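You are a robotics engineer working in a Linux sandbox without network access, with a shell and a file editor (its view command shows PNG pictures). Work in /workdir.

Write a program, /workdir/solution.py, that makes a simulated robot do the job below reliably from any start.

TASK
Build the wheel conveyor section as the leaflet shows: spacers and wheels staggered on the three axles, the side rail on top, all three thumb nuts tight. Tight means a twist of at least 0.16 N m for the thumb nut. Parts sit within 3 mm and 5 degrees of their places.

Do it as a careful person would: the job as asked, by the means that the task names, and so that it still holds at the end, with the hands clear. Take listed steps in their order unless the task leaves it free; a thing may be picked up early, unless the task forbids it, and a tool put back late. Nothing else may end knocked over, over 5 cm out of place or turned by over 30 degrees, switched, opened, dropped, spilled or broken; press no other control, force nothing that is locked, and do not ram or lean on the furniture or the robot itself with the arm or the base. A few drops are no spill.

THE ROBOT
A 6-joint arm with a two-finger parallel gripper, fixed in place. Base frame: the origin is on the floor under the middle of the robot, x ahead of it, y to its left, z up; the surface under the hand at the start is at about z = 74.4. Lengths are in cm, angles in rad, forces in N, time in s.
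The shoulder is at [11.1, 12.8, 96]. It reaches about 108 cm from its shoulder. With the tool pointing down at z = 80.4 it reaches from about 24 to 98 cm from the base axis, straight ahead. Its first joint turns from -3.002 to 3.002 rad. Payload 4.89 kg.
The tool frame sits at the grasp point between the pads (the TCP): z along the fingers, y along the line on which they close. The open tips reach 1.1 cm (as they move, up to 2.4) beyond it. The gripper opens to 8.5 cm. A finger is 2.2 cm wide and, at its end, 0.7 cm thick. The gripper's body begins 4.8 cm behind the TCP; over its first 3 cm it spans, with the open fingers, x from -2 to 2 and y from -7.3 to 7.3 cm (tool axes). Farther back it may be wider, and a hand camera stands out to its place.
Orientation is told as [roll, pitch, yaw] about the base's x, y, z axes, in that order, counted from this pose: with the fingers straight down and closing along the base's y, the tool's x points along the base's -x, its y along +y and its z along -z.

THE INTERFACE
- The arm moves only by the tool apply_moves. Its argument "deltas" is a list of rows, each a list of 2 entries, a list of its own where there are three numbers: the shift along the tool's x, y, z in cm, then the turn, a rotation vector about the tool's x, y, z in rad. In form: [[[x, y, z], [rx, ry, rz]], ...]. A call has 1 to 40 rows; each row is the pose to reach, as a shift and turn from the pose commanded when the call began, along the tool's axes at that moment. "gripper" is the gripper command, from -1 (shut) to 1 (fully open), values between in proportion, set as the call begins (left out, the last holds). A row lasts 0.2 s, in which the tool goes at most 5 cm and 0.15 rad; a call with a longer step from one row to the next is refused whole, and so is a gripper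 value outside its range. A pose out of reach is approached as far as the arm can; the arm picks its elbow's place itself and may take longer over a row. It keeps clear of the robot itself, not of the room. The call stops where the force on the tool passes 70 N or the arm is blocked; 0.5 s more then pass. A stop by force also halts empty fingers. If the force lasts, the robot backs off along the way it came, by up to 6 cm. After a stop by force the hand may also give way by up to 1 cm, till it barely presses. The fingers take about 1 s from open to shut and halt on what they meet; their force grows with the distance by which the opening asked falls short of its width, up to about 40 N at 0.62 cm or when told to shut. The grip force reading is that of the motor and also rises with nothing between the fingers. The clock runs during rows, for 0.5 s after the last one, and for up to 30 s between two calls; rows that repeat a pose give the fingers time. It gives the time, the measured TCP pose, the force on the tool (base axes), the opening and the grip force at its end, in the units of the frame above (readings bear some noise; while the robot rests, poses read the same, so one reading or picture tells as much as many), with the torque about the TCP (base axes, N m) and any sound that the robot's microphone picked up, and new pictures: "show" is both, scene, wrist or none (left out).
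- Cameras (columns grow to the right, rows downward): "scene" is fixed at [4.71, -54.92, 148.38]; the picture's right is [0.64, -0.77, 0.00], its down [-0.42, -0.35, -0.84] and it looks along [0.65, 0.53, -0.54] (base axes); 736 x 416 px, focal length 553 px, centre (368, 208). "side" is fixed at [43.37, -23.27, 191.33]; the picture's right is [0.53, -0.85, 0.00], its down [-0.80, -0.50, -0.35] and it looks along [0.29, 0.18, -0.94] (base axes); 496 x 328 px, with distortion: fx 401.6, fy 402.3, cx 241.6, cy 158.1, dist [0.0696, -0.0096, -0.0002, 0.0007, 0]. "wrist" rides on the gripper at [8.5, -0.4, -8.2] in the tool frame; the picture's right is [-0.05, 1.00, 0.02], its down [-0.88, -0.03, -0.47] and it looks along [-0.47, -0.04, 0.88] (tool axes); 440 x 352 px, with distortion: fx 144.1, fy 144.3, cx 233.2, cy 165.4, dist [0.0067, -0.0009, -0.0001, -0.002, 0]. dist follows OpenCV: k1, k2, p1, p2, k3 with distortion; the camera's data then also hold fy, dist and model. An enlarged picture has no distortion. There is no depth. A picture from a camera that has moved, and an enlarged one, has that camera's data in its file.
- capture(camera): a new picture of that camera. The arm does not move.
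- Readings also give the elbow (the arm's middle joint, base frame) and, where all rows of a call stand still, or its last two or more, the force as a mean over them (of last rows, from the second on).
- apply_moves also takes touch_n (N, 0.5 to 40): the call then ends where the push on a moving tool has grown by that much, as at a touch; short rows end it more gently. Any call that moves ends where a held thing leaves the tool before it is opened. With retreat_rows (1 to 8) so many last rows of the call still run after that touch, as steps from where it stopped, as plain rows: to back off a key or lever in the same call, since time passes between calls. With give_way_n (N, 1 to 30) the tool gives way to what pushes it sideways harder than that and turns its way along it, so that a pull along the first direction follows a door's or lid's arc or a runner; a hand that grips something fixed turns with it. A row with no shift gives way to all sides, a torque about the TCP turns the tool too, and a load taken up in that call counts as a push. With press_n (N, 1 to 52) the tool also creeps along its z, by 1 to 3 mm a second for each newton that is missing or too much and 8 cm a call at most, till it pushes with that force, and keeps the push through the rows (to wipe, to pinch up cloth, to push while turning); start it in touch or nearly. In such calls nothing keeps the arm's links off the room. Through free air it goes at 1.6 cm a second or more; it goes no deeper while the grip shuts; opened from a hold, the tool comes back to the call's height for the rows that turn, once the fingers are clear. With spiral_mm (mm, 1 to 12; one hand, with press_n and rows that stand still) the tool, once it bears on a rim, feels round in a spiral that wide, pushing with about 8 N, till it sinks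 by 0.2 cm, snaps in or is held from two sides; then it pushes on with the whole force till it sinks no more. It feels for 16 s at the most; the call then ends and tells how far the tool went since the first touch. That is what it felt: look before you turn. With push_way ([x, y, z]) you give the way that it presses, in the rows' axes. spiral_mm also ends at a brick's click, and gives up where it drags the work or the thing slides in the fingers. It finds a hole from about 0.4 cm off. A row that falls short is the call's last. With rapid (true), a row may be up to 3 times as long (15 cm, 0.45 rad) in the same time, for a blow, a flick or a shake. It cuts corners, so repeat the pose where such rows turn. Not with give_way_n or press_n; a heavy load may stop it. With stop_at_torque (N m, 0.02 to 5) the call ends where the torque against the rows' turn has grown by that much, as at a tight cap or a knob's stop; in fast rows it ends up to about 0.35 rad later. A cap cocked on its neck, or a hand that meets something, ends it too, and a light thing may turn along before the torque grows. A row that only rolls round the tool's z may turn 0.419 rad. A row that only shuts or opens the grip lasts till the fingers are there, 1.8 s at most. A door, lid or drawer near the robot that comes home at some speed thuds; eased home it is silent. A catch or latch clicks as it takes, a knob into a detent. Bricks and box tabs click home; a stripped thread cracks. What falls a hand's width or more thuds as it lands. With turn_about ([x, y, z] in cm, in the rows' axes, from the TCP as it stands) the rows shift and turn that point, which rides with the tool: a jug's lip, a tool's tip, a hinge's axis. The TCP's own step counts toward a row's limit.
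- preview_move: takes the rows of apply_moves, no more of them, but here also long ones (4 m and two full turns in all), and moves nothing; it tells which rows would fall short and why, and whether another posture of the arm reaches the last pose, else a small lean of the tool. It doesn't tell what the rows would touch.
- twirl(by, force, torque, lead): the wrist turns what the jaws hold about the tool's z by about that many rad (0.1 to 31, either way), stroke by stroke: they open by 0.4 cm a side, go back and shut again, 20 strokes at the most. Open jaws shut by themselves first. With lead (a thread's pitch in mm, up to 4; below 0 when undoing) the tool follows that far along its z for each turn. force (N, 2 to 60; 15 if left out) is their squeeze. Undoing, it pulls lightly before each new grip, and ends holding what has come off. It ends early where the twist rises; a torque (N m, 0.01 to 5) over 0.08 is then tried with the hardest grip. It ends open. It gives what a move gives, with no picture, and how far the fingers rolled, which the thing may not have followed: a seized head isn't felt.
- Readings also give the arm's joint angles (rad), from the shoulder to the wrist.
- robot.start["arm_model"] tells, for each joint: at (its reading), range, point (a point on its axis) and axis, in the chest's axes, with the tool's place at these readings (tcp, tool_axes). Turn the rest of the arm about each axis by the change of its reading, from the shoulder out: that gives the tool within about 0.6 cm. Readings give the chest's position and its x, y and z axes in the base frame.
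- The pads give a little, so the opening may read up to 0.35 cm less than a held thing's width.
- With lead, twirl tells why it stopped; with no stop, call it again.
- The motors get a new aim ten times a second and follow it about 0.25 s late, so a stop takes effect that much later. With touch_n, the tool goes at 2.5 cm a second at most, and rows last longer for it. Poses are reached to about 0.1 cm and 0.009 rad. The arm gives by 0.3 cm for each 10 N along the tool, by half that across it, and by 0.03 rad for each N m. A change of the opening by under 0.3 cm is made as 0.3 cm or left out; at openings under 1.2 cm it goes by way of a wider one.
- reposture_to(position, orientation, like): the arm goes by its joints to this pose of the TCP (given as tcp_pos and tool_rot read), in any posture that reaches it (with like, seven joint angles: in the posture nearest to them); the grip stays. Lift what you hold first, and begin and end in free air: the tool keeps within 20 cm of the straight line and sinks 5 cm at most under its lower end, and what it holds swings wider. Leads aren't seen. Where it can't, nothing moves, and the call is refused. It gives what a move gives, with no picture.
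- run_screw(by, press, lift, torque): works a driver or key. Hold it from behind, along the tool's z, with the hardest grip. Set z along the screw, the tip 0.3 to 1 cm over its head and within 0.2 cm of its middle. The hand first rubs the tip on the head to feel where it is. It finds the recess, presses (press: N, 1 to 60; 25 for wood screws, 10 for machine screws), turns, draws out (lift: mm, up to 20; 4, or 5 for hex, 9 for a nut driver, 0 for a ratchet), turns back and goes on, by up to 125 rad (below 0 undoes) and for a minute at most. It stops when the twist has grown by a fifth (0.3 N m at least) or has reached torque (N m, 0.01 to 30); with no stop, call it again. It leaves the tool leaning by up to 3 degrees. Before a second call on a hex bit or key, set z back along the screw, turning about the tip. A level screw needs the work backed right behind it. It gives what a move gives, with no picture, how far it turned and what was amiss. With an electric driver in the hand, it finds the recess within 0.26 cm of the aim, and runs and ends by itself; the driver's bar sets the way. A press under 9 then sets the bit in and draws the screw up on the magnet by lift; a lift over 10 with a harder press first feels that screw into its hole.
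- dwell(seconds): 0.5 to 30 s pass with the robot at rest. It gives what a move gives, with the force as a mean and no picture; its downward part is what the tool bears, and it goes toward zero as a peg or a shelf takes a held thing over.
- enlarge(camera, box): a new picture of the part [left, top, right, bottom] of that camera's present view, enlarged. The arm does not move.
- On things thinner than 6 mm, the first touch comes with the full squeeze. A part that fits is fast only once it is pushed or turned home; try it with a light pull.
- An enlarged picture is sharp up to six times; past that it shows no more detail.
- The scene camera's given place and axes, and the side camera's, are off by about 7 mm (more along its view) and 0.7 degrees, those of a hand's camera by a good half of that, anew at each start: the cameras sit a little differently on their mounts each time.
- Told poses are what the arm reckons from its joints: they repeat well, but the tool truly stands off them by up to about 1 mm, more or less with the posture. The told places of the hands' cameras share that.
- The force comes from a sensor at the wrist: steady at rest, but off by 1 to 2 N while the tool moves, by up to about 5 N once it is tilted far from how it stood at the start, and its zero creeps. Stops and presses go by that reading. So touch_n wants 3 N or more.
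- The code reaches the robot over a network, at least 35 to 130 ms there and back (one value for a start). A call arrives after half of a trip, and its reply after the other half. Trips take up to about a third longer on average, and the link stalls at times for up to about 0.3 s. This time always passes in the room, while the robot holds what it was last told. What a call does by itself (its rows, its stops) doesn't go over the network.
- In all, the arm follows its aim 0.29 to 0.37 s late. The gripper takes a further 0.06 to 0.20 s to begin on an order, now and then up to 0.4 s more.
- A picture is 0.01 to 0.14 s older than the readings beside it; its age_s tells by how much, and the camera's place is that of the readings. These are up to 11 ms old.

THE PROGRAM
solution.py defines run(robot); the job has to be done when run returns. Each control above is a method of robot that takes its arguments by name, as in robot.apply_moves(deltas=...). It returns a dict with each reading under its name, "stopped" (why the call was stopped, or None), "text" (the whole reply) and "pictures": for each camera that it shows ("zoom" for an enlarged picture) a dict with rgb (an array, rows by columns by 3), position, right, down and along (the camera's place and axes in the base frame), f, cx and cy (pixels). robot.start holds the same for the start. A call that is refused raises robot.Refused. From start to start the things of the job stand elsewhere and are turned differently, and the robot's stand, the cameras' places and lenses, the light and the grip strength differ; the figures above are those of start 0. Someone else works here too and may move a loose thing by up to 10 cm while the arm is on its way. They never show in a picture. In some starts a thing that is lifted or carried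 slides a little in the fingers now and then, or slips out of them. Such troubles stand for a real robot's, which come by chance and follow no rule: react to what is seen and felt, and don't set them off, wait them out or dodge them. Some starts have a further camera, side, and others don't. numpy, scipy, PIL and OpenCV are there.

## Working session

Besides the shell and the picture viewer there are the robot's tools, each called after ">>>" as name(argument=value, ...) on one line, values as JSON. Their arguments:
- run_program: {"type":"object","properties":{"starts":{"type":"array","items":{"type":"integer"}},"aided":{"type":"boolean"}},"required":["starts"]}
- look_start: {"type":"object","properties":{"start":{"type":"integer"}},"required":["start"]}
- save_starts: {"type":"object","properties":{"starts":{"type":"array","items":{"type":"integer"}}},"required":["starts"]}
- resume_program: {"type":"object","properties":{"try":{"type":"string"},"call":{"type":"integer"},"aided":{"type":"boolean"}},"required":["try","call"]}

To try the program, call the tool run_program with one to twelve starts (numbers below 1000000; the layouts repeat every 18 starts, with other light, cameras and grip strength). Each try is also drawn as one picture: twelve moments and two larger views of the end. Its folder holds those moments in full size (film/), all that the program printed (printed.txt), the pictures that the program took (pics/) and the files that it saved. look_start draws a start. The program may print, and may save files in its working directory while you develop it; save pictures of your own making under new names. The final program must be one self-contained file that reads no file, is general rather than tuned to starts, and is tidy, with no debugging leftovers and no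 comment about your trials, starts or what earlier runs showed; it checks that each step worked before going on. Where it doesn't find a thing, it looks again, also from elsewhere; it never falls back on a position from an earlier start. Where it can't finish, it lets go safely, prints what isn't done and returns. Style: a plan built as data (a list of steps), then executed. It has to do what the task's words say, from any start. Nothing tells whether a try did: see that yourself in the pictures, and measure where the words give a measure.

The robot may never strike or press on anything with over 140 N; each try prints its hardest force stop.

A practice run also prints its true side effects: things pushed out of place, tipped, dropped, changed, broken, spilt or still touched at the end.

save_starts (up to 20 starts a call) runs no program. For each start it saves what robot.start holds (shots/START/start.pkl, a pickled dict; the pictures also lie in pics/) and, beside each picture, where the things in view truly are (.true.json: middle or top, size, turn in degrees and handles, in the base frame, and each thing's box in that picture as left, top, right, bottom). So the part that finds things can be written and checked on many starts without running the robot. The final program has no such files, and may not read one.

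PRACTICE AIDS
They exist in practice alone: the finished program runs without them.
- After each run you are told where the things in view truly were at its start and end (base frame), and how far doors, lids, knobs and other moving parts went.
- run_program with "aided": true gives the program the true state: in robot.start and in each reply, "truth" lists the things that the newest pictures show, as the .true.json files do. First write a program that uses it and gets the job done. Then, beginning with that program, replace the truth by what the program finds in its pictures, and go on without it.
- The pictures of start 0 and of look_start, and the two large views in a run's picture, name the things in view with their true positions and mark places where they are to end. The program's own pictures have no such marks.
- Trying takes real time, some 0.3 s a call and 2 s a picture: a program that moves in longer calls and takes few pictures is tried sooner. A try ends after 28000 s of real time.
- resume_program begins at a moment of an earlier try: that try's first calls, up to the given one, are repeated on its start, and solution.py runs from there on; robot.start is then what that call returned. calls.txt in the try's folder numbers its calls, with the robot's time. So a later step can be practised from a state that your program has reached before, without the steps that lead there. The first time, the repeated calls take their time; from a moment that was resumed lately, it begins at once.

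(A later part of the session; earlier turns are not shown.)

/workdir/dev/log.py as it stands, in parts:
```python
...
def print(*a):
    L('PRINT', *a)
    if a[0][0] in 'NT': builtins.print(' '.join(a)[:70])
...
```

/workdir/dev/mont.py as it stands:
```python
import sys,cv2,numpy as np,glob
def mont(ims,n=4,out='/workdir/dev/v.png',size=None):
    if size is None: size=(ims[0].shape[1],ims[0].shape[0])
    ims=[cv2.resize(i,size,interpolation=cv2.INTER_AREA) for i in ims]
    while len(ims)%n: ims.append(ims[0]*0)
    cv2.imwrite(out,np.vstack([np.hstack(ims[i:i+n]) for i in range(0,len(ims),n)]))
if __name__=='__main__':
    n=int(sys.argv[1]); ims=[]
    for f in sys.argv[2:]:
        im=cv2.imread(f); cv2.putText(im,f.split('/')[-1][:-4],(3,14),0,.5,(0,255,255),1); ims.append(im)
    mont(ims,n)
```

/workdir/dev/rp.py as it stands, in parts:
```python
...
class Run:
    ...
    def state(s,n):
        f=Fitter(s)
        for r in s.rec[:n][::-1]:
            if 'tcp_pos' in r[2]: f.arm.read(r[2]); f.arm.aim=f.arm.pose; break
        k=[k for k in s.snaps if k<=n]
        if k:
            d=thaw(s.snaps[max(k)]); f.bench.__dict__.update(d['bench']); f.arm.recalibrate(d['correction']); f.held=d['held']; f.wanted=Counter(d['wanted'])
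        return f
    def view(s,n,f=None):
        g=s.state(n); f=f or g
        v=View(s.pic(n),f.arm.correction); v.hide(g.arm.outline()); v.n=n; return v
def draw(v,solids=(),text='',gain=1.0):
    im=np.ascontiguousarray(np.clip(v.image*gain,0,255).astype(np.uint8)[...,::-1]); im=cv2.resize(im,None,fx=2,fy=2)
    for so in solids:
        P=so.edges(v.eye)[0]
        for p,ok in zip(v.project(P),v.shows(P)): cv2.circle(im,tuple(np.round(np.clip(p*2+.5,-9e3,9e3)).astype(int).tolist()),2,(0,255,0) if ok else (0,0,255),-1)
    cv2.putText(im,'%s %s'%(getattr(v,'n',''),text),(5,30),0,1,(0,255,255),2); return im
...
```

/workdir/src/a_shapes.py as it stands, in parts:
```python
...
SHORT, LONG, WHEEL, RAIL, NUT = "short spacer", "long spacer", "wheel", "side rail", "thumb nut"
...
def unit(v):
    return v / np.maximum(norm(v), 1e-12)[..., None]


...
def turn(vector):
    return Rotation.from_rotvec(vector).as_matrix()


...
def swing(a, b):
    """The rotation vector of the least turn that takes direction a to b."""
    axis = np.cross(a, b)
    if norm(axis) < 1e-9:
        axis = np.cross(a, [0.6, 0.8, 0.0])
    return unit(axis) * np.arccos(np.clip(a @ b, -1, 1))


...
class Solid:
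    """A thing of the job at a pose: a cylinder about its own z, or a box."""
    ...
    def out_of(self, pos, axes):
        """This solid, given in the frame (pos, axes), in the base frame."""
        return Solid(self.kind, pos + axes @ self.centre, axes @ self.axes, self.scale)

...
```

```bash
cd /workdir && cat build.py dev/log.py dev/rp.py dev/ed.py dev/resume.py; ls dev
```

```text
"""python3 build.py [dev hook files...]: joins src/* to solution.py. Lines that end in '#D' are kept only in dev builds."""
import sys,os
parts=[open('/workdir/src/'+f).read().strip('\n') for f in sorted(os.listdir('/workdir/src')) if f.endswith('.py')]
text='\n\n\n'.join(parts)+'\n'
if len(sys.argv)>1:
    text+=''.join('\n\n'+open('/workdir/dev/'+h+'.py').read() for h in sys.argv[1:])
else:
    text=''.join(l for l in text.splitlines(True) if not l.rstrip().endswith('#D'))
open('/workdir/solution.py','w').write(text)
compile(text,'solution.py','exec'); print(len(text.splitlines()),'lines')
# ---- dev hook: logging
import pickle, time, traceback, builtins
np.set_printoptions(precision=2, suppress=True, linewidth=250, legacy='1.25')
_MAXPIC = 480; _out = open('log.txt', 'w'); _rec = []; _t = [0.0]; _npic = [0]; _F = [None]
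def L(*a): builtins.print('[%d p%d t%.0f]' % (len(_rec), _npic[0], _t[0]), *a, file=_out, flush=True)
def print(*a):
    L('PRINT', *a)
    if a[0][0] in 'NT': builtins.print(' '.join(a)[:70])
Solid.__repr__ = lambda s: '<%s %s ax%s s%.3f q%.2f>' % (s.kind, s.centre, s.axis, s.scale, s.quality)
_snaps = {}
def _freeze(x):
    if isinstance(x, Solid): return dict(_solid=1, kind=x.kind, centre=x.centre, axes=x.axes, scale=x.scale, quality=x.quality)
    if isinstance(x, list): return [_freeze(y) for y in x]
    if isinstance(x, dict): return {k: _freeze(y) for k, y in x.items()}
    return x.copy() if isinstance(x, np.ndarray) else x
class _Rob:
    def __init__(s, r): s._r = r; s.start = r.start; s.Refused = r.Refused
    def __getattr__(s, n):
        def call(**kw):
            r = getattr(s._r, n)(**kw)
            q = dict(r); q['pictures'] = {k: {a: b for a, b in p.items() if a != 'rgb'} for k, p in r.get('pictures', {}).items()}
            _npic[0] += bool(q['pictures']); _rec.append((n, kw, q)); _t[0] = r.get('time_s', _t[0])
            if q['pictures'] and _F[0]: f = _F[0]; _snaps[len(_rec)] = _freeze(dict(bench=f.bench.__dict__, correction=f.arm.correction, held=f.held, wanted=dict(f.wanted)))
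            if _npic[0] > _MAXPIC: raise RuntimeError('too many pictures')
            if n == 'twirl': L('   twirl', r['tcp_pos'], r['tool_rot'], r['width'], r['text'].split('\n')[-3:])
            elif r.get('stopped'): L('   stop', r['stopped'][:50], r['tcp_pos'], r['ft_force'], r['width'])
            if 'heard' in r['text']: L('   ', [l for l in r['text'].split('\n') if 'heard' in l])
            return r
        return call
def _wrap(cls, name, show):
    f = getattr(cls, name)
    def g(s, *a, **k):
        n = len(_rec); r = f(s, *a, **k); L(' ', name, show(s, a, r, len(_rec) - n)); return r
    setattr(cls, name, g)
def _att(s, ax):
    t, y = s.arm.attitude(s.bench.origin, ax); return 'yaw %.2f tilt %.2f' % (y - s.bench.facing, norm(t))
_wrap(Scout, 'find_fixture', lambda s, a, r, n: (s.bench.origin, round(s.bench.facing, 3), s.bench.tints))
_wrap(Scout, 'touch_table', lambda s, a, r, n: s.bench.table)
_wrap(Scout, 'calibrate', lambda s, a, r, n: (s.arm.correction * [1, 1, 1, 1e3, 1e3, 1e3], s.bench.scale))
_wrap(Scout, 'measure_axles', lambda s, a, r, n: ([(x.top, round(x.quality, 2)) for x in s.bench.axles], s.bench.scale, [round((x.top[2] - s.bench.table) / s.bench.scale, 2) for x in s.bench.axles]))
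_wrap(Scout, 'find_leaflet', lambda s, a, r, n: (n, [((l.centre - l.axes[:, 1] * l.half[1] - s.bench.origin) @ s.bench.axes, l.scale) for l in s.bench.leaflet]))
_wrap(Scout, 'look_around', lambda s, a, r, n: (dict(s.missing()), len(s.bench.loose), [p for p in s.bench.loose if p.quality < .8 or p.axis[2] < .9]))
_wrap(Fitter, 'choose', lambda s, a, r, n: (r[0], _att(s, r[1].axes), round(r[1].opening, 1)))
_wrap(Fitter, 'refit', lambda s, a, r, n: r[1])
_wrap(Scout, 'glance', lambda s, a, r, n: (dict(s.missing()), [p for p in s.bench.loose if p.quality < .8 or p.axis[2] < .9]))
_wrap(Fitter, 'take', lambda s, a, r, n: (s.held, s.arm.width))
_wrap(Fitter, 'check_grip', lambda s, a, r, n: (s.held, s.arm.width, _att(s, s.arm.axes)))
def _fd(s, a, r, n):
    b = s.held.out_of(*s.arm.pose).bottom; t = min((x.top for x in s.bench.axles), key=lambda t: norm(t - b))
    return n, r - a[0], b - t, s.arm.force
_wrap(Fitter, 'feel_down', _fd)
_wrap(Fitter, 'on_axle', lambda s, a, r, n: (n, r and (r.centre - s.bench.place_of(*a).centre, round(r.quality, 2))))
_wrap(Planner, 'stroke', lambda s, a, r, n: r)
_co = carry_out
def carry_out(step, fitter):
    _F[0] = fitter; L('STEP', step.goal); return _co(step, fitter)
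_run = run
def run(robot):
    t = time.time()
    try: _run(_Rob(robot))
    except Exception as e: L(traceback.format_exc()); builtins.print('EXCEPTION', repr(e))
    finally:
        L('END real %.0f cpu %.0f' % (time.time() - t, time.process_time()))
        if type(robot).__name__ != 'Replay': pickle.dump((robot.start, _rec, _snaps), open('rec.pkl', 'wb'))
"""Offline access to a recorded try: Run(folder).view(call), .state(call)"""
import sys,os,pickle,glob,time
sys.path.insert(0,'/workdir/dev')
exec(compile('\n'.join(open('/workdir/src/'+f).read() for f in sorted(os.listdir('/workdir/src')) if f.endswith('.py')),'src','exec'))
from mont import mont
np.set_printoptions(precision=2, suppress=True, linewidth=250, legacy='1.25')
Solid.__repr__ = lambda s: '<%s %s ax%s s%.3f q%.2f>' % (s.kind, s.centre, s.axis, s.scale, s.quality)
def thaw(x):
    if isinstance(x,dict) and '_solid' in x:
        s=Solid(x['kind'],x['centre'],x['axes'],x['scale']); s.quality=x['quality']; return s
    if isinstance(x,list): return [thaw(y) for y in x]
    if isinstance(x,dict): return {k:thaw(y) for k,y in x.items()}
    return x
class Run:
    def __init__(s,name):
        s.dir=glob.glob('/workdir/runs/'+name)[0]
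        d=pickle.load(open(s.dir+'/rec.pkl','rb')); s.start,s.rec=d[:2]; s.snaps=d[2] if len(d)>2 else {}
        files=sorted([f for f in glob.glob(s.dir+'/pics/*.png') if not os.path.basename(f).startswith('000')],key=lambda f:int(os.path.basename(f).split('_')[0]))
        s.calls=[i+1 for i,r in enumerate(s.rec) if r[2]['pictures']]
        s.file=dict(zip(s.calls,files))
    def pic(s,n):
        p=dict(list(s.rec[n-1][2]['pictures'].values())[0]); p['rgb']=cv2.imread(s.file[n])[...,::-1]; return p
    def capture(s,camera): return {'pictures':{'wrist':s.pic(1)}}
    def state(s,n):
        f=Fitter(s)
        for r in s.rec[:n][::-1]:
            if 'tcp_pos' in r[2]: f.arm.read(r[2]); f.arm.aim=f.arm.pose; break
        k=[k for k in s.snaps if k<=n]
        if k:
            d=thaw(s.snaps[max(k)]); f.bench.__dict__.update(d['bench']); f.arm.recalibrate(d['correction']); f.held=d['held']; f.wanted=Counter(d['wanted'])
        return f
    def view(s,n,f=None):
        g=s.state(n); f=f or g
        v=View(s.pic(n),f.arm.correction); v.hide(g.arm.outline()); v.n=n; return v
def draw(v,solids=(),text='',gain=1.0):
    im=np.ascontiguousarray(np.clip(v.image*gain,0,255).astype(np.uint8)[...,::-1]); im=cv2.resize(im,None,fx=2,fy=2)
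    for so in solids:
        P=so.edges(v.eye)[0]
        for p,ok in zip(v.project(P),v.shows(P)): cv2.circle(im,tuple(np.round(np.clip(p*2+.5,-9e3,9e3)).astype(int).tolist()),2,(0,255,0) if ok else (0,0,255),-1)
    cv2.putText(im,'%s %s'%(getattr(v,'n',''),text),(5,30),0,1,(0,255,255),2); return im
def maskim(v,names=('dark','table','grey')): return np.dstack([(v.masks[k]*127+127).astype(np.uint8) for k in names])
def ed(name,*pairs):
    import glob
    p=glob.glob('/workdir/src/'+name+'*')[0] if '/' not in name else name
    s=open(p).read()
    for a,b in zip(pairs[::2],pairs[1::2]):
        if isinstance(a,tuple):
            i=s.index(a[0]); j=s.index(a[1],i+1) if a[1] else len(s); s=s[:i]+b+s[j:]
        else:
            assert s.count(a)==1,(s.count(a),a); s=s.replace(a,b)
    open(p,'w').write(s)
# ---- dev hook: state from a recorded try
def _thaw(x):
    if isinstance(x,dict) and '_solid' in x:
        s=Solid(x['kind'],x['centre'],x['axes'],x['scale']); s.quality=x['quality']; return s
    if isinstance(x,list): return [_thaw(y) for y in x]
    if isinstance(x,dict): return {k:_thaw(y) for k,y in x.items()}
    return x
def resumed(robot, folder, call):
    start, rec, snaps = pickle.load(open('/workdir/runs/%s/rec.pkl' % folder, 'rb'))
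    robot.start = dict(start, **robot.start)
    f = Fitter(robot); d = _thaw(snaps[max(k for k in snaps if k <= call)])
    f.bench.__dict__.update(d['bench']); f.arm.recalibrate(d['correction']); f.wanted = Counter(d['wanted']); _F[0] = f
    return f
__pycache__
base.py
cal0.py
ed.py
fix.py
leaf.py
leafgeo.py
leafref.png
log.py
m_scene0.png
m_scene1.png
m_side0.png
m_side1.png
m_wrist0.png
m_wrist1.png
mont.py
mosaic.py
prof.py
resume.py
rp.py
summ.py
t1.py
t_det.py
t_long.py
v.png
vis0.py
x_torque.py
```

```bash
cd /workdir && for d in runs/016_* runs/015_* ; do echo "== $d $(tail -1 $d/log.txt)"; grep -E "PRINT|None|study|search_near" $d/log.txt | cut -c1-170; done
```

```text
== runs/016_start20 [568 p168 t1411] END real 818 cpu 32
[169 p94 t210] PRINT put a wheel on the right axle (layer 2): the fingers met something over the wheel
[568 p168 t1411] PRINT The conveyor section is built and its thumb nuts are tight.
== runs/016_start22 [721 p155 t1675] END real 1014 cpu 25
[359 p101 t542] PRINT put a wheel on the right axle (layer 4): the wheel didn't go onto the axle
[575 p133 t921] PRINT set a thumb nut on the right axle: the thumb nut didn't go onto the axle
[721 p155 t1675] PRINT The conveyor section is built and its thumb nuts are tight.
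== runs/016_start26 [631 p183 t1558] END real 910 cpu 36
[424 p148 t682] PRINT set a thumb nut on the right axle: stopped in row 7: the held thing left the tool
[438 p153 t708]    search_near thumb nut None
[542 p175 t1235] PRINT set a thumb nut on the left axle: the thumb nut has to be put down and taken another way
[631 p183 t1558] PRINT The conveyor section is built and its thumb nuts are tight.
== runs/016_start28 [653 p164 t1435] END real 851 cpu 31
[106 p77 t103] PRINT put a short spacer on the right axle (layer 1): the fingers didn't close on the short spacer
[303 p101 t412] PRINT put a wheel on the left axle (layer 2): the wheel didn't go onto the axle
[653 p164 t1435] PRINT The conveyor section is built and its thumb nuts are tight.
== runs/016_start29 [647 p172 t1497] END real 925 cpu 33
[647 p172 t1497] PRINT The conveyor section is built and its thumb nuts are tight.
== runs/016_start30 [642 p173 t1346] END real 801 cpu 30
[160 p95 t178] PRINT put a short spacer on the left axle (layer 1): the fingers didn't close on the short spacer
[425 p134 t601] PRINT put a wheel on the left axle (layer 4): stopped in row 5: the held thing left the tool
[642 p173 t1346] PRINT The conveyor section is built and its thumb nuts are tight.
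== runs/016_start31 [685 p173 t1498] END real 929 cpu 35
[271 p107 t355] PRINT put a wheel on the left axle (layer 2): the fingers met something over the wheel
[685 p173 t1498] PRINT The conveyor section is built and its thumb nuts are tight.
== runs/016_start32 [708 p215 t1672] END real 1011 cpu 40
[131 p81 t157] PRINT put a long spacer on the middle axle (layer 1): stopped in row 11: the held thing left the tool
[146 p87 t186]    search_near long spacer [44.43 27.82 75.14]
[155 p91 t208]    study [45.03 29.62 75.44] <long spacer [44.47 28.84 75.26] ax[ 0.16  0.99 -0.  ] s1.064 q0.80>
[212 p100 t295]   on_axle (10, None)
[259 p110 t381] PRINT put a wheel on the middle axle (layer 2): stopped in row 10: the held thing left the tool
[276 p115 t423]    search_near wheel None
[311 p132 t478]   on_axle (10, None)
[390 p149 t611]   on_axle (10, None)
[437 p159 t700] PRINT put a wheel on the middle axle (layer 4): stopped in row 5: the held thing left the tool
[468 p169 t754]   on_axle (10, None)
[530 p186 t864]   on_axle (10, None)
[708 p215 t1672] PRINT The conveyor section is built and its thumb nuts are tight.
== runs/016_start33 [558 p175 t1361] END real 803 cpu 34
[558 p175 t1361] PRINT The conveyor section is built and its thumb nuts are tight.
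== runs/016_start34 [574 p161 t1419] END real 820 cpu 29
[574 p161 t1419] PRINT The conveyor section is built and its thumb nuts are tight.
== runs/016_start35 [745 p166 t1582] END real 940 cpu 30
[379 p112 t537] PRINT put a wheel on the right axle (layer 4): the wheel didn't go onto the axle
[506 p124 t735] PRINT put a wheel on the left axle (layer 4): the wheel didn't go onto the axle
[745 p166 t1582] PRINT The conveyor section is built and its thumb nuts are tight.
== runs/015_start20 [743 p481 t861] END real 678 cpu 148
[101 p78 t92]   refit None
[101 p78 t92] PRINT put a short spacer on the right axle (layer 1): the short spacer is no longer where it was
[143 p87 t163]   refit None
[143 p87 t163] PRINT put a short spacer on the left axle (layer 1): the short spacer is no longer where it was
[254 p113 t352]   on_axle (7, None)
[254 p113 t352] PRINT put a long spacer on the middle axle (layer 3): the long spacer is not on the axle
[433 p236 t549] PRINT put a long spacer on the middle axle (layer 3): the long spacer hangs on the axle
[597 p360 t720] PRINT put a long spacer on the middle axle (layer 3): the long spacer hangs on the axle
== runs/015_start22 [585 p129 t895] END real 595 cpu 20
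[131 p64 t151] PRINT put a short spacer on the right axle (layer 1): the short spacer didn't go onto the axle
[190 p68 t244] PRINT put a short spacer on the right axle (layer 1): the short spacer didn't go onto the axle
[548 p122 t840] PRINT put a short spacer on the middle axle (layer 5): a pose was out of reach
[553 p123 t848] PRINT put a short spacer on the middle axle (layer 5): a pose was out of reach
[558 p124 t854] PRINT put a short spacer on the middle axle (layer 5): a pose was out of reach
[563 p125 t862] PRINT put a short spacer on the middle axle (layer 5): a pose was out of reach
[568 p126 t869] PRINT put a short spacer on the middle axle (layer 5): a pose was out of reach
[573 p127 t876] PRINT put a short spacer on the middle axle (layer 5): a pose was out of reach
[578 p128 t882] PRINT put a short spacer on the middle axle (layer 5): a pose was out of reach
[583 p129 t890] PRINT put a short spacer on the middle axle (layer 5): a pose was out of reach
[585 p129 t895] PRINT Not done: put a short spacer on the middle axle (layer 5); put a long spacer on the left axle (layer 5); put the side rail on top; set a thumb nut o
== runs/015_start26 [462 p162 t758] END real 482 cpu 28
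[393 p140 t611] PRINT put a long spacer on the left axle (layer 5): stopped in row 15: the held thing left the tool
[403 p143 t628]   refit None
[403 p143 t628] PRINT put a long spacer on the left axle (layer 5): the fingers didn't come round the long spacer
[412 p146 t648]   refit None
[412 p146 t648] PRINT put a long spacer on the left axle (layer 5): the fingers didn't come round the long spacer
[421 p149 t667]   refit None
[421 p149 t667] PRINT put a long spacer on the left axle (layer 5): the fingers didn't come round the long spacer
[430 p152 t687]   refit None
[430 p152 t687] PRINT put a long spacer on the left axle (layer 5): the fingers didn't come round the long spacer
[439 p155 t707]   refit None
[439 p155 t707] PRINT put a long spacer on the left axle (layer 5): the fingers didn't come round the long spacer
[448 p158 t726]   refit None
[448 p158 t726] PRINT put a long spacer on the left axle (layer 5): the fingers didn't come round the long spacer
[457 p161 t747]   refit None
[457 p161 t747] PRINT put a long spacer on the left axle (layer 5): the fingers didn't come round the long spacer
[462 p162 t758] PRINT Not done: put a long spacer on the left axle (layer 5); put the side rail on top; set a thumb nut on the right axle; tighten the right thumb nut; se
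== runs/015_start27 [575 p156 t1437] END real 862 cpu 24
[312 p108 t480] PRINT put a wheel on the middle axle (layer 4): stopped in row 6: the held thing left the tool
[575 p156 t1437] PRINT The conveyor section is built and its thumb nuts are tight.
```

```bash
cd /workdir/dev && cat > t2.py <<'E'
from rp import *
r=Run('016_start32')
ims=[]
for n in (160,165):
    f=r.state(n); v=r.view(n)
    if n==165:
        part=f.held.out_of(*f.arm.pose)
        ims.append(draw(v,[], 'raw',1.3))
        ims.append(draw(v,[part],'before',1.3))
        g=r.state(210)
        h=Solid(LONG,[0.27,-0.03,3.38],turn(swing(f.held.axis,unit(np.array([.61,0,-.79]))))@f.held.axes,f.held.scale)
        ims.append(draw(v,[h.out_of(*f.arm.pose)],'slid',1.3))
    else: ims.append(draw(v,[], '',1.3))
import inspect; print(inspect.signature(mont))
mont(ims,2)
E
cat mont.py; python3 t2.py
```

```text
import sys,cv2,numpy as np,glob
def mont(ims,n=4,out='/workdir/dev/v.png',size=None):
    if size is None: size=(ims[0].shape[1],ims[0].shape[0])
    ims=[cv2.resize(i,size,interpolation=cv2.INTER_AREA) for i in ims]
    while len(ims)%n: ims.append(ims[0]*0)
    cv2.imwrite(out,np.vstack([np.hstack(ims[i:i+n]) for i in range(0,len(ims),n)]))
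if __name__=='__main__':
    n=int(sys.argv[1]); ims=[]
    for f in sys.argv[2:]:
        im=cv2.imread(f); cv2.putText(im,f.split('/')[-1][:-4],(3,14),0,.5,(0,255,255),1); ims.append(im)
    mont(ims,n)
(ims, n=4, out='/workdir/dev/v.png', size=None)
```

View /workdir/dev/v.png

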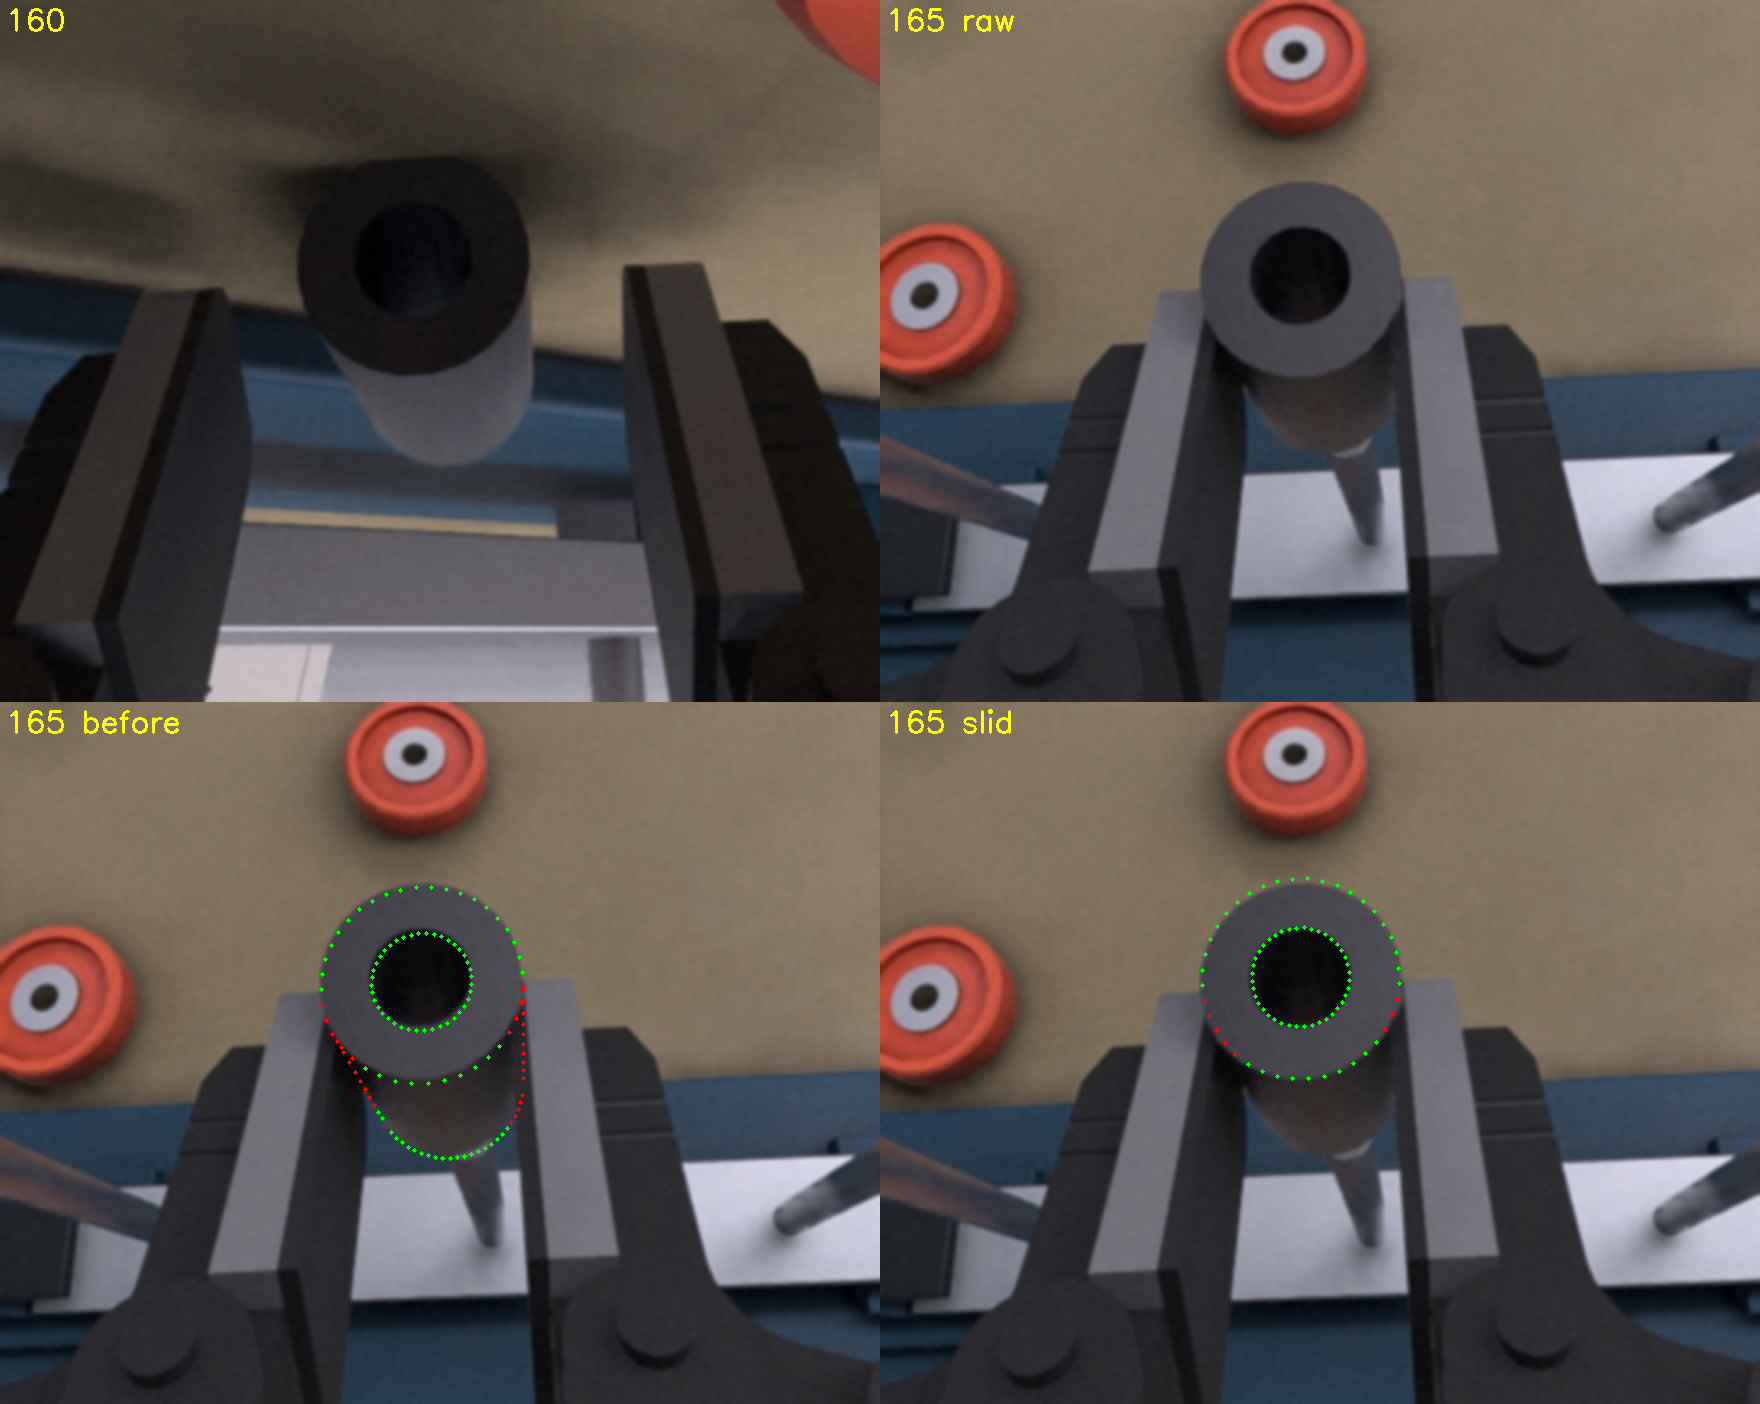

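```bash
cd /workdir && for s in 22 28 35; do echo == $s; grep -B45 "didn't go onto" runs/016_start$s/log.txt | grep -E "take|grip|stop|PRINT|refit" | cut -c1-160 | sed 's/stopped in row//; s/the force on the tool changed b.\?//' ; done | head -190
```

```text
== 22
[279 p99 t422]   refit <wheel [ 39.21 -17.29  74.47] ax[0. 0. 1.] s0.981 q0.95>
[281 p100 t426]   refit <wheel [ 39.13 -17.31  74.47] ax[0. 0. 1.] s0.981 q0.99>
[284 p100 t431]   take (<wheel [-0.21  0.    1.73] ax[-0.  0. -1.] s0.990 q0.00>, 4.68)
[286 p101 t435]    grip q 0.99 0.98 [ 0.   -0.01  0.01] [-0.01 -0.01  0.02]
[286 p101 t435]   check_grip (<wheel [-0.21 -0.01  1.74] ax[ 0.  0. -1.] s0.990 q0.00>, 4.68, 'yaw 0.00 tilt 0.00')
[290 p101 t442]    stop  12: [55.89, -3.53, 92.21] [-0.2, 0.4, 0.7] 4.68
[291 p101 t444]    stop  3:  [55.89, -3.53, 92.21] [-0.2, 0.3, 0.7] 4.68
[293 p101 t446]    stop  4:  [55.88, -3.52, 92.2] [0.6, -0.3, 0.7] 4.68
[295 p101 t449]    stop  4:  [55.88, -3.53, 92.19] [-0.2, -0.4, 0.6] 4.68
[297 p101 t452]    stop  4:  [55.88, -3.55, 92.2] [0.0, -0.2, 0.7] 4.68
[299 p101 t455]    stop  4:  [55.87, -3.49, 92.21] [1.9, -1.6, 0.3] 4.68
[301 p101 t458]    stop  4:  [55.86, -3.54, 92.2] [0.2, 0.5, 0.5] 4.68
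[303 p101 t461]    stop  4:  [55.89, -3.46, 92.18] [0.6, 0.8, 0.5] 4.68
[305 p101 t464]    stop  4:  [55.88, -3.52, 92.19] [4.9, -1.0, -0.4] 4.68
[307 p101 t466]    stop  4:  [55.89, -3.53, 92.19] [-0.2, 0.4, 0.1] 4.68
[309 p101 t469]    stop  4:  [55.87, -3.48, 92.18] [5.2, -1.7, -0.4] 4.68
[311 p101 t472]    stop  3:  [55.88, -3.53, 92.33] [3.6, 0.9, -1.6] 4.68
[313 p101 t475]    stop  4:  [55.88, -3.47, 92.19] [0.8, 0.1, 0.0] 4.68
[315 p101 t478]    stop  4:  [55.87, -3.53, 92.2] [0.6, 0.3, 0.4] 4.68
[317 p101 t481]    stop  4:  [55.9, -3.5, 92.2] [0.8, 0.1, 1.0] 4.68
[319 p101 t484]    stop  3:  [55.87, -3.49, 92.42] [1.0, 0.0, -0.8] 4.68
[321 p101 t487]    stop  5:  [55.89, -3.55, 92.19] [0.6, -0.5, -0.4] 4.68
[323 p101 t490]    stop  4:  [56.04, -3.55, 92.2] [-4.4, 1.8, 0.1] 4.68
[325 p101 t492]    stop  4:  [55.88, -3.54, 92.18] [1.0, 1.1, 1.2] 4.68
[327 p101 t495]    stop  3:  [56.05, -3.51, 92.28] [-5.2, 0.7, -1.4] 4.68
[329 p101 t498]    stop  4:  [55.98, -3.43, 92.18] [0.2, 0.6, 0.5] 4.68
[331 p101 t501]    stop  4:  [55.99, -3.59, 92.19] [0.0, 1.2, 0.5] 4.68
[333 p101 t504]    stop  4:  [55.9, -3.47, 92.16] [0.0, 0.2, -0.3] 4.68
[335 p101 t507]    stop  4:  [55.94, -3.6, 92.17] [0.2, 1.2, 0.3] 4.68
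[337 p101 t510]    stop  4:  [55.98, -3.61, 92.19] [-1.4, 3.5, 0.3] 4.68
[339 p101 t513]    stop  4:  [56.03, -3.46, 92.16] [-0.2, 0.0, 1.1] 4.68
[341 p101 t516]    stop  4:  [56.04, -3.47, 92.17] [-0.3, -0.2, 0.3] 4.68
[343 p101 t518]    stop  4:  [56.03, -3.59, 92.17] [-1.5, 3.6, 0.6] 4.68
[345 p101 t521]    stop  4:  [55.87, -3.57, 92.17] [2.8, 1.5, 0.4] 4.68
[347 p101 t524]    stop  4:  [55.88, -3.53, 92.17] [5.2, -1.0, 0.0] 4.68
[349 p101 t527]    stop  4:  [56.04, -3.52, 92.19] [-0.5, -0.1, 0.0] 4.68
[351 p101 t530]    stop  4:  [55.88, -3.57, 92.18] [5.5, 3.5, -0.9] 4.68
[353 p101 t533]    stop  3:  [55.85, -3.52, 92.44] [5.4, -0.8, -2.5] 4.68
[355 p101 t536]    stop  5:  [55.99, -3.6, 92.16] [-0.1, 0.4, 1.0] 4.68
[357 p101 t538]    stop  3:  [55.89, -3.56, 92.43] [6.4, 2.5, -2.7] 4.68
[359 p101 t542]    stop  5:  [56.03, -3.56, 92.17] [0.1, 0.5, 0.7] 4.68
[359 p101 t542] PRINT put a wheel on the right axle (layer 4): the wheel didn't go onto the axle
[498 p127 t800]   refit <side rail [62.27 36.35 74.28] ax[0. 0. 1.] s0.981 q1.00>
[500 p128 t805]   refit <side rail [62.28 36.3  74.28] ax[0. 0. 1.] s0.981 q0.94>
[503 p128 t810]   take (<side rail [0.04 0.   2.09] ax[ 0.   -0.01 -1.  ] s0.983 q0.00>, 2.93)
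[505 p129 t814]    grip q 1.00 0.98 [-0.   -0.03  0.03] [-0.   -0.03  0.03]
[505 p129 t814]   check_grip (<side rail [ 0.04 -0.03  2.11] ax[ 0.   -0.01 -1.  ] s0.983 q0.00>, 2.93, 'yaw 1.57 tilt 0.01')
[515 p131 t832]   refit <thumb nut [33.95 -8.54 74.61] ax[0. 0. 1.] s0.981 q0.95>
[517 p132 t836]   refit <thumb nut [33.93 -8.58 74.61] ax[0. 0. 1.] s0.981 q0.97>
[520 p132 t841]   take (<thumb nut [0.15 0.   1.83] ax[ 0.15 -0.   -0.99] s0.976 q0.00>, 2.56)
[522 p133 t845]    grip q 0.94 0.95 [ 0.01 -0.02 -0.03] [-0.09 -0.01  0.05]
[522 p133 t845]   check_grip (<thumb nut [ 0.15 -0.02  1.8 ] ax[ 0.13 -0.   -0.99] s0.976 q0.00>, 2.56, 'yaw 0.00 tilt 0.15')
[526 p133 t851]    stop  5:  [56.48, -3.49, 94.06] [-0.3, 0.3, 0.2] 2.56
[527 p133 t852]    stop  3:  [56.47, -3.5, 94.04] [-0.5, 0.5, 0.3] 2.56
[529 p133 t856]    stop  4:  [56.37, -3.45, 94.01] [0.6, 0.1, -0.4] 2.56
[531 p133 t858]    stop  4:  [56.68, -3.42, 94.11] [-0.4, 0.1, 0.6] 2.56
[533 p133 t861]    stop  4:  [56.46, -3.62, 94.06] [0.5, 1.2, 0.0] 2.56
[535 p133 t864]    stop  4:  [56.39, -3.33, 94.1] [-0.4, 0.2, 0.2] 2.56
[537 p133 t867]    stop  4:  [56.62, -3.64, 94.1] [-0.3, 0.6, 0.4] 2.56
[539 p133 t870]    stop  4:  [56.56, -3.34, 94.11] [-0.3, 0.9, 0.7] 2.56
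[541 p133 t873]    stop  4:  [56.17, -3.49, 94.07] [-0.2, 0.7, 1.1] 2.56
[543 p133 t876]    stop  4:  [56.84, -3.49, 94.1] [-0.6, 0.5, 0.4] 2.56
[545 p133 t878]    stop  4:  [56.21, -3.33, 94.09] [0.1, 0.1, 0.6] 2.56
[547 p133 t881]    stop  4:  [56.25, -3.65, 94.09] [0.0, 0.3, 0.3] 2.56
[549 p133 t884]    stop  4:  [56.77, -3.3, 94.11] [-0.1, 0.3, 0.9] 2.52
[551 p133 t887]    stop  4:  [56.78, -3.62, 94.09] [-0.1, 0.5, 0.7] 2.52
[553 p133 t890]    stop  4:  [56.96, -3.3, 94.1] [-0.2, 0.2, 0.5] 2.52
[555 p133 t893]    stop  4:  [56.0, -3.64, 94.08] [0.2, 0.9, 0.6] 2.52
[557 p133 t896]    stop  4:  [55.94, -3.29, 94.08] [0.4, 0.3, 0.2] 2.52
[559 p133 t898]    stop  4:  [56.89, -3.64, 94.09] [0.0, 0.6, 0.8] 2.52
[561 p133 t901]    stop  4:  [55.87, -3.5, 94.08] [0.7, 0.3, 0.8] 2.52
[563 p133 t904]    stop  4:  [56.99, -3.48, 94.11] [-0.2, 0.9, 0.6] 2.52
[565 p133 t907]    stop  4:  [56.45, -3.14, 94.1] [0.1, 0.0, 0.3] 2.52
[567 p133 t910]    stop  4:  [56.42, -3.76, 94.08] [-0.7, 0.1, 0.3] 2.52
[569 p133 t912]    stop  4:  [56.25, -3.15, 94.08] [-0.3, 0.6, 0.1] 2.52
[571 p133 t915]    stop  4:  [56.24, -3.78, 94.08] [-0.2, 0.4, 0.3] 2.52
[573 p133 t918]    stop  4:  [56.59, -3.8, 94.1] [0.3, 0.4, 0.5] 2.52
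[575 p133 t921]    stop  4:  [56.59, -3.13, 94.08] [0.1, 0.9, 0.7] 2.52
[575 p133 t921] PRINT set a thumb nut on the right axle: the thumb nut didn't go onto the axle
== 28
[225 p99 t299]   refit <wheel [41.95  6.5  74.9 ] ax[0. 0. 1.] s0.960 q1.00>
[227 p100 t303]   refit <wheel [41.91  6.49 74.9 ] ax[0. 0. 1.] s0.960 q0.99>
[230 p100 t308]   take (<wheel [-0.08  0.    1.75] ax[ 0. -0. -1.] s0.967 q0.00>, 4.52)
[232 p101 t312]    grip q 0.99 0.99 [ 0.    0.02 -0.02] [ 0.02  0.02 -0.04]
[232 p101 t312]   check_grip (<wheel [-0.08  0.02  1.72] ax[ 0.01 -0.   -1.  ] s0.967 q0.00>, 4.52, 'yaw 0.00 tilt 0.00')
[234 p101 t317]    stop  11: [55.31, 34.68, 92.32] [-0.6, -0.1, 0.3] 4.52
[235 p101 t318]    stop  2:  [55.32, 34.69, 92.32] [-0.1, 0.4, 0.2] 4.52
[237 p101 t321]    stop  4:  [55.3, 34.7, 92.31] [0.5, 0.3, 1.0] 4.52
[239 p101 t324]    stop  4:  [55.3, 34.69, 92.3] [-0.5, 0.0, -0.4] 4.52
[241 p101 t327]    stop  4:  [55.3, 34.67, 92.31] [0.0, 0.2, 0.1] 4.52
[243 p101 t329]    stop  4:  [55.28, 34.71, 92.3] [0.2, 0.2, 0.6] 4.52
[245 p101 t332]    stop  4:  [55.31, 34.69, 92.3] [0.2, 0.2, 0.6] 4.52
[247 p101 t335]    stop  4:  [55.28, 34.72, 92.31] [0.5, -0.1, 0.1] 4.52
[249 p101 t338]    stop  4:  [55.29, 34.71, 92.31] [4.1, -0.8, -0.7] 4.52
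[251 p101 t341]    stop  4:  [55.31, 34.73, 92.29] [-0.3, 0.0, 0.0] 4.52
[253 p101 t343]    stop  4:  [55.3, 34.72, 92.32] [3.5, -0.7, -0.8] 4.52
[255 p101 t346]    stop  4:  [55.28, 34.68, 92.3] [2.4, 1.3, -0.2] 4.52
[257 p101 t349]    stop  4:  [55.31, 34.74, 92.3] [0.4, -0.5, -0.1] 4.52
[259 p101 t352]    stop  4:  [55.3, 34.67, 92.29] [0.0, -0.2, 0.3] 4.52
[261 p101 t355]    stop  4:  [55.31, 34.73, 92.3] [0.1, 0.1, 0.3] 4.52
[263 p101 t358]    stop  4:  [55.31, 34.7, 92.29] [0.0, -0.2, 0.0] 4.52
[265 p101 t360]    stop  4:  [55.32, 34.65, 92.26] [0.3, 0.5, -0.5] 4.52
[267 p101 t363]    stop  3:  [55.43, 34.67, 92.3] [-3.7, 1.1, 0.3] 4.52
[269 p101 t366]    stop  4:  [55.27, 34.65, 92.27] [0.5, 0.0, -0.5] 4.52
[271 p101 t369]    stop  3:  [55.44, 34.68, 92.28] [-3.8, 0.7, -0.1] 4.52
[273 p101 t371]    stop  3:  [55.39, 34.76, 92.28] [-0.5, -0.4, 0.0] 4.52
[275 p101 t374]    stop  3:  [55.4, 34.63, 92.29] [-0.6, 0.1, 0.0] 4.52
[277 p101 t377]    stop  4:  [55.33, 34.75, 92.3] [-0.4, -0.3, 0.3] 4.52
[279 p101 t380]    stop  4:  [55.36, 34.62, 92.3] [-0.2, -0.1, 0.0] 4.52
[281 p101 t383]    stop  4:  [55.39, 34.61, 92.28] [-0.1, 0.0, 0.0] 4.52
[283 p101 t385]    stop  3:  [55.42, 34.74, 92.28] [-0.4, -0.3, 0.0] 4.52
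[285 p101 t388]    stop  3:  [55.43, 34.74, 92.28] [-0.8, -0.6, -0.2] 4.52
[287 p101 t391]    stop  3:  [55.42, 34.64, 92.28] [-1.7, 1.6, -0.6] 4.52
[289 p101 t393]    stop  3:  [55.29, 34.62, 92.29] [2.7, 2.0, 0.7] 4.52
[291 p101 t396]    stop  4:  [55.28, 34.7, 92.3] [1.1, -2.5, 0.7] 4.52
[293 p101 t399]    stop  4:  [55.42, 34.7, 92.28] [-0.9, -0.6, 0.1] 4.52
[295 p101 t402]    stop  3:  [55.3, 34.66, 92.23] [3.5, 1.7, -1.3] 4.52
[297 p101 t404]    stop  3:  [55.26, 34.65, 92.26] [4.0, -0.9, -0.2] 4.52
[299 p101 t407]    stop  3:  [55.41, 34.65, 92.27] [-0.7, -0.3, -0.4] 4.52
[301 p101 t410]    stop  3:  [55.26, 34.65, 92.28] [7.0, 1.8, -0.5] 4.52
[303 p101 t412]    stop  3:  [55.44, 34.69, 92.26] [-0.6, -0.1, 0.2] 4.52
[303 p101 t412] PRINT put a wheel on the left axle (layer 2): the wheel didn't go onto the axle
== 35
[300 p110 t425]   refit <wheel [53.17 62.52 73.81] ax[0. 0. 1.] s0.961 q0.96>
[302 p111 t429]   refit <wheel [53.17 62.49 73.81] ax[0. 0. 1.] s0.961 q0.98>
[305 p111 t434]   take (<wheel [-0.16  0.    1.76] ax[ 0.01 -0.   -1.  ] s0.961 q0.00>, 4.44)
[307 p112 t438]    grip q 0.97 0.97 [ 0.    0.06 -0.01] [ 0.    0.06 -0.01]
[307 p112 t438]   check_grip (<wheel [-0.16  0.06  1.75] ax[ 0.01 -0.   -1.  ] s0.961 q0.00>, 4.44, 'yaw -0.00 tilt 0.01')
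[310 p112 t444]    stop  11: [21.39, 70.45, 91.33] [-0.2, -0.2, 0.4] 4.44
[311 p112 t445]    stop  3:  [21.39, 70.44, 91.33] [-0.1, -0.2, 0.2] 4.44
[313 p112 t448]    stop  4:  [21.38, 70.42, 91.32] [0.0, 0.5, 0.1] 4.44
[315 p112 t450]    stop  4:  [21.43, 70.55, 91.31] [-0.4, -0.4, 0.3] 4.44
[317 p112 t453]    stop  4:  [21.4, 70.43, 91.31] [-0.2, 0.4, 0.0] 4.44
[319 p112 t456]    stop  4:  [21.34, 70.44, 91.32] [0.0, 0.2, 0.0] 4.44
[321 p112 t458]    stop  4:  [21.43, 70.43, 91.31] [-0.4, -0.3, 0.0] 4.44
[323 p112 t461]    stop  4:  [21.32, 70.47, 91.31] [0.2, 0.3, -0.1] 4.44
[325 p112 t464]    stop  4:  [21.39, 70.42, 91.3] [0.2, 0.4, 0.0] 4.44
[327 p112 t466]    stop  4:  [21.36, 70.57, 91.32] [0.0, -0.1, -0.2] 4.44
[329 p112 t469]    stop  4:  [21.35, 70.43, 91.31] [-0.3, 0.6, 0.9] 4.44
[331 p112 t472]    stop  4:  [21.41, 70.43, 91.33] [-0.6, 0.7, 0.4] 4.44
[333 p112 t475]    stop  4:  [21.3, 70.56, 91.29] [0.3, 0.2, -0.2] 4.44
[335 p112 t477]    stop  4:  [21.42, 70.55, 91.31] [0.2, 0.2, -0.5] 4.44
[337 p112 t480]    stop  4:  [21.35, 70.54, 91.31] [0.4, -3.7, 0.1] 4.44
[339 p112 t483]    stop  4:  [21.36, 70.42, 91.31] [0.2, 0.7, 0.5] 4.44
[341 p112 t486]    stop  4:  [21.39, 70.43, 91.29] [-0.4, 1.0, 0.3] 4.44
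[343 p112 t488]    stop  4:  [21.39, 70.58, 91.3] [-2.5, -4.9, -0.1] 4.44
[345 p112 t491]    stop  4:  [21.37, 70.44, 91.31] [-0.3, 0.7, 0.6] 4.44
[347 p112 t494]    stop  4:  [21.4, 70.59, 91.3] [-2.0, -5.3, 0.1] 4.44
[349 p112 t496]    stop  4:  [21.32, 70.57, 91.29] [0.3, 0.5, -0.1] 4.44
[351 p112 t499]    stop  4:  [21.41, 70.56, 91.32] [-2.4, -2.7, 0.2] 4.44
[353 p112 t502]    stop  4:  [21.26, 70.52, 91.3] [0.1, 0.1, 0.0] 4.44
[355 p112 t504]    stop  4:  [21.43, 70.51, 91.3] [-0.6, 0.3, -0.2] 4.44
[357 p112 t507]    stop  4:  [21.39, 70.57, 91.3] [-3.3, -3.0, -0.1] 4.44
[359 p112 t509]    stop  4:  [21.35, 70.58, 91.31] [-0.2, -3.7, -0.2] 4.44
[361 p112 t512]    stop  3:  [21.36, 70.57, 91.33] [-0.3, -3.5, -2.2] 4.44
[363 p112 t514]    stop  3:  [21.39, 70.59, 91.48] [-2.9, -4.5, -1.8] 4.44
[365 p112 t517]    stop  5:  [21.45, 70.52, 91.3] [-0.7, 0.2, 0.3] 4.44
[367 p112 t520]    stop  4:  [21.3, 70.46, 91.31] [-0.3, 0.7, -0.1] 4.44
[369 p112 t523]    stop  4:  [21.33, 70.58, 91.18] [-0.5, -6.9, -2.6] 4.44
[371 p112 t526]    stop  3:  [21.39, 70.44, 91.29] [-0.3, 0.5, 0.3] 4.44
[373 p112 t528]    stop  4:  [21.34, 70.44, 91.28] [0.1, -0.1, 0.2] 4.44
[375 p112 t531]    stop  4:  [21.41, 70.59, 91.32] [-1.3, -4.1, -2.0] 4.44
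[377 p112 t534]    stop  4:  [21.38, 70.43, 91.31] [0.4, 0.3, 0.5] 4.44
[379 p112 t537]    stop  4:  [21.39, 70.57, 91.31] [-0.2, -0.7, -0.5] 4.44
[379 p112 t537] PRINT put a wheel on the right axle (layer 4): the wheel didn't go onto the axle
[427 p122 t623]   refit <wheel [57.73 43.63 73.81] ax[0. 0. 1.] s0.961 q0.96>
[429 p123 t627]   refit <wheel [57.71 43.56 73.81] ax[0. 0. 1.] s0.961 q0.99>
[432 p123 t632]   take (<wheel [-0.25  0.    2.02] ax[ 0.  0. -1.] s0.972 q0.00>, 4.51)
[434 p124 t637]    grip q 0.96 0.96 [ 0.    0.02 -0.  ] [ 0.01  0.02 -0.01]
[434 p124 t637]   check_grip (<wheel [-0.25  0.02  2.02] ax[ 0.01  0.   -1.  ] s0.972 q0.00>, 4.51, 'yaw 0.00 tilt 0.01')
[436 p124 t641]    stop  6:  [6.74, 70.79, 92.96] [-0.2, 0.5, -0.4] 4.51
[437 p124 t643]    stop  8:  [6.75, 70.78, 91.5] [-0.4, 0.1, 0.9] 4.51
[438 p124 t644]    stop  2:  [6.75, 70.78, 91.5] [-0.3, 0.3, 0.4] 4.51
[440 p124 t647]    stop  3:  [6.73, 70.8, 91.49] [-0.5, 0.3, 0.3] 4.51
[442 p124 t650]    stop  3:  [6.75, 70.76, 91.49] [-0.2, 0.2, 0.0] 4.51
[444 p124 t652]    stop  3:  [6.79, 70.76, 91.48] [-0.5, 0.2, 0.7] 4.51
[446 p124 t655]    stop  3:  [6.75, 70.8, 91.53] [1.6, 2.1, -0.8] 4.51
[448 p124 t658]    stop  4:  [6.79, 70.79, 91.5] [-0.8, 0.4, 0.2] 4.51
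[450 p124 t660]    stop  3:  [6.71, 70.8, 91.48] [-0.2, 0.6, 0.3] 4.51
[452 p124 t663]    stop  3:  [6.74, 70.78, 91.7] [1.0, 5.2, -2.9] 4.51
[454 p124 t666]    stop  4:  [6.75, 70.79, 91.48] [-0.5, 0.5, 0.7] 4.51
[456 p124 t668]    stop  3:  [6.74, 70.77, 91.73] [0.8, 5.5, -1.5] 4.51
[458 p124 t671]    stop  3:  [6.74, 70.76, 91.84] [-1.2, 3.5, -2.1] 4.51
[460 p124 t674]    stop  5:  [6.7, 70.82, 91.49] [0.0, 0.9, 0.8] 4.51
[462 p124 t676]    stop  3:  [6.77, 70.8, 91.49] [-0.7, 0.4, 0.2] 4.51
[464 p124 t679]    stop  3:  [6.69, 70.85, 91.47] [-0.5, -0.1, 0.0] 4.51
[466 p124 t681]    stop  3:  [6.74, 70.77, 91.79] [-0.3, 0.2, -0.7] 4.51
[468 p124 t684]    stop  5:  [6.8, 70.78, 91.46] [-0.8, 0.7, 0.4] 4.51
[470 p124 t687]    stop  3:  [6.76, 70.94, 91.46] [-1.5, -4.6, 1.2] 4.51
```

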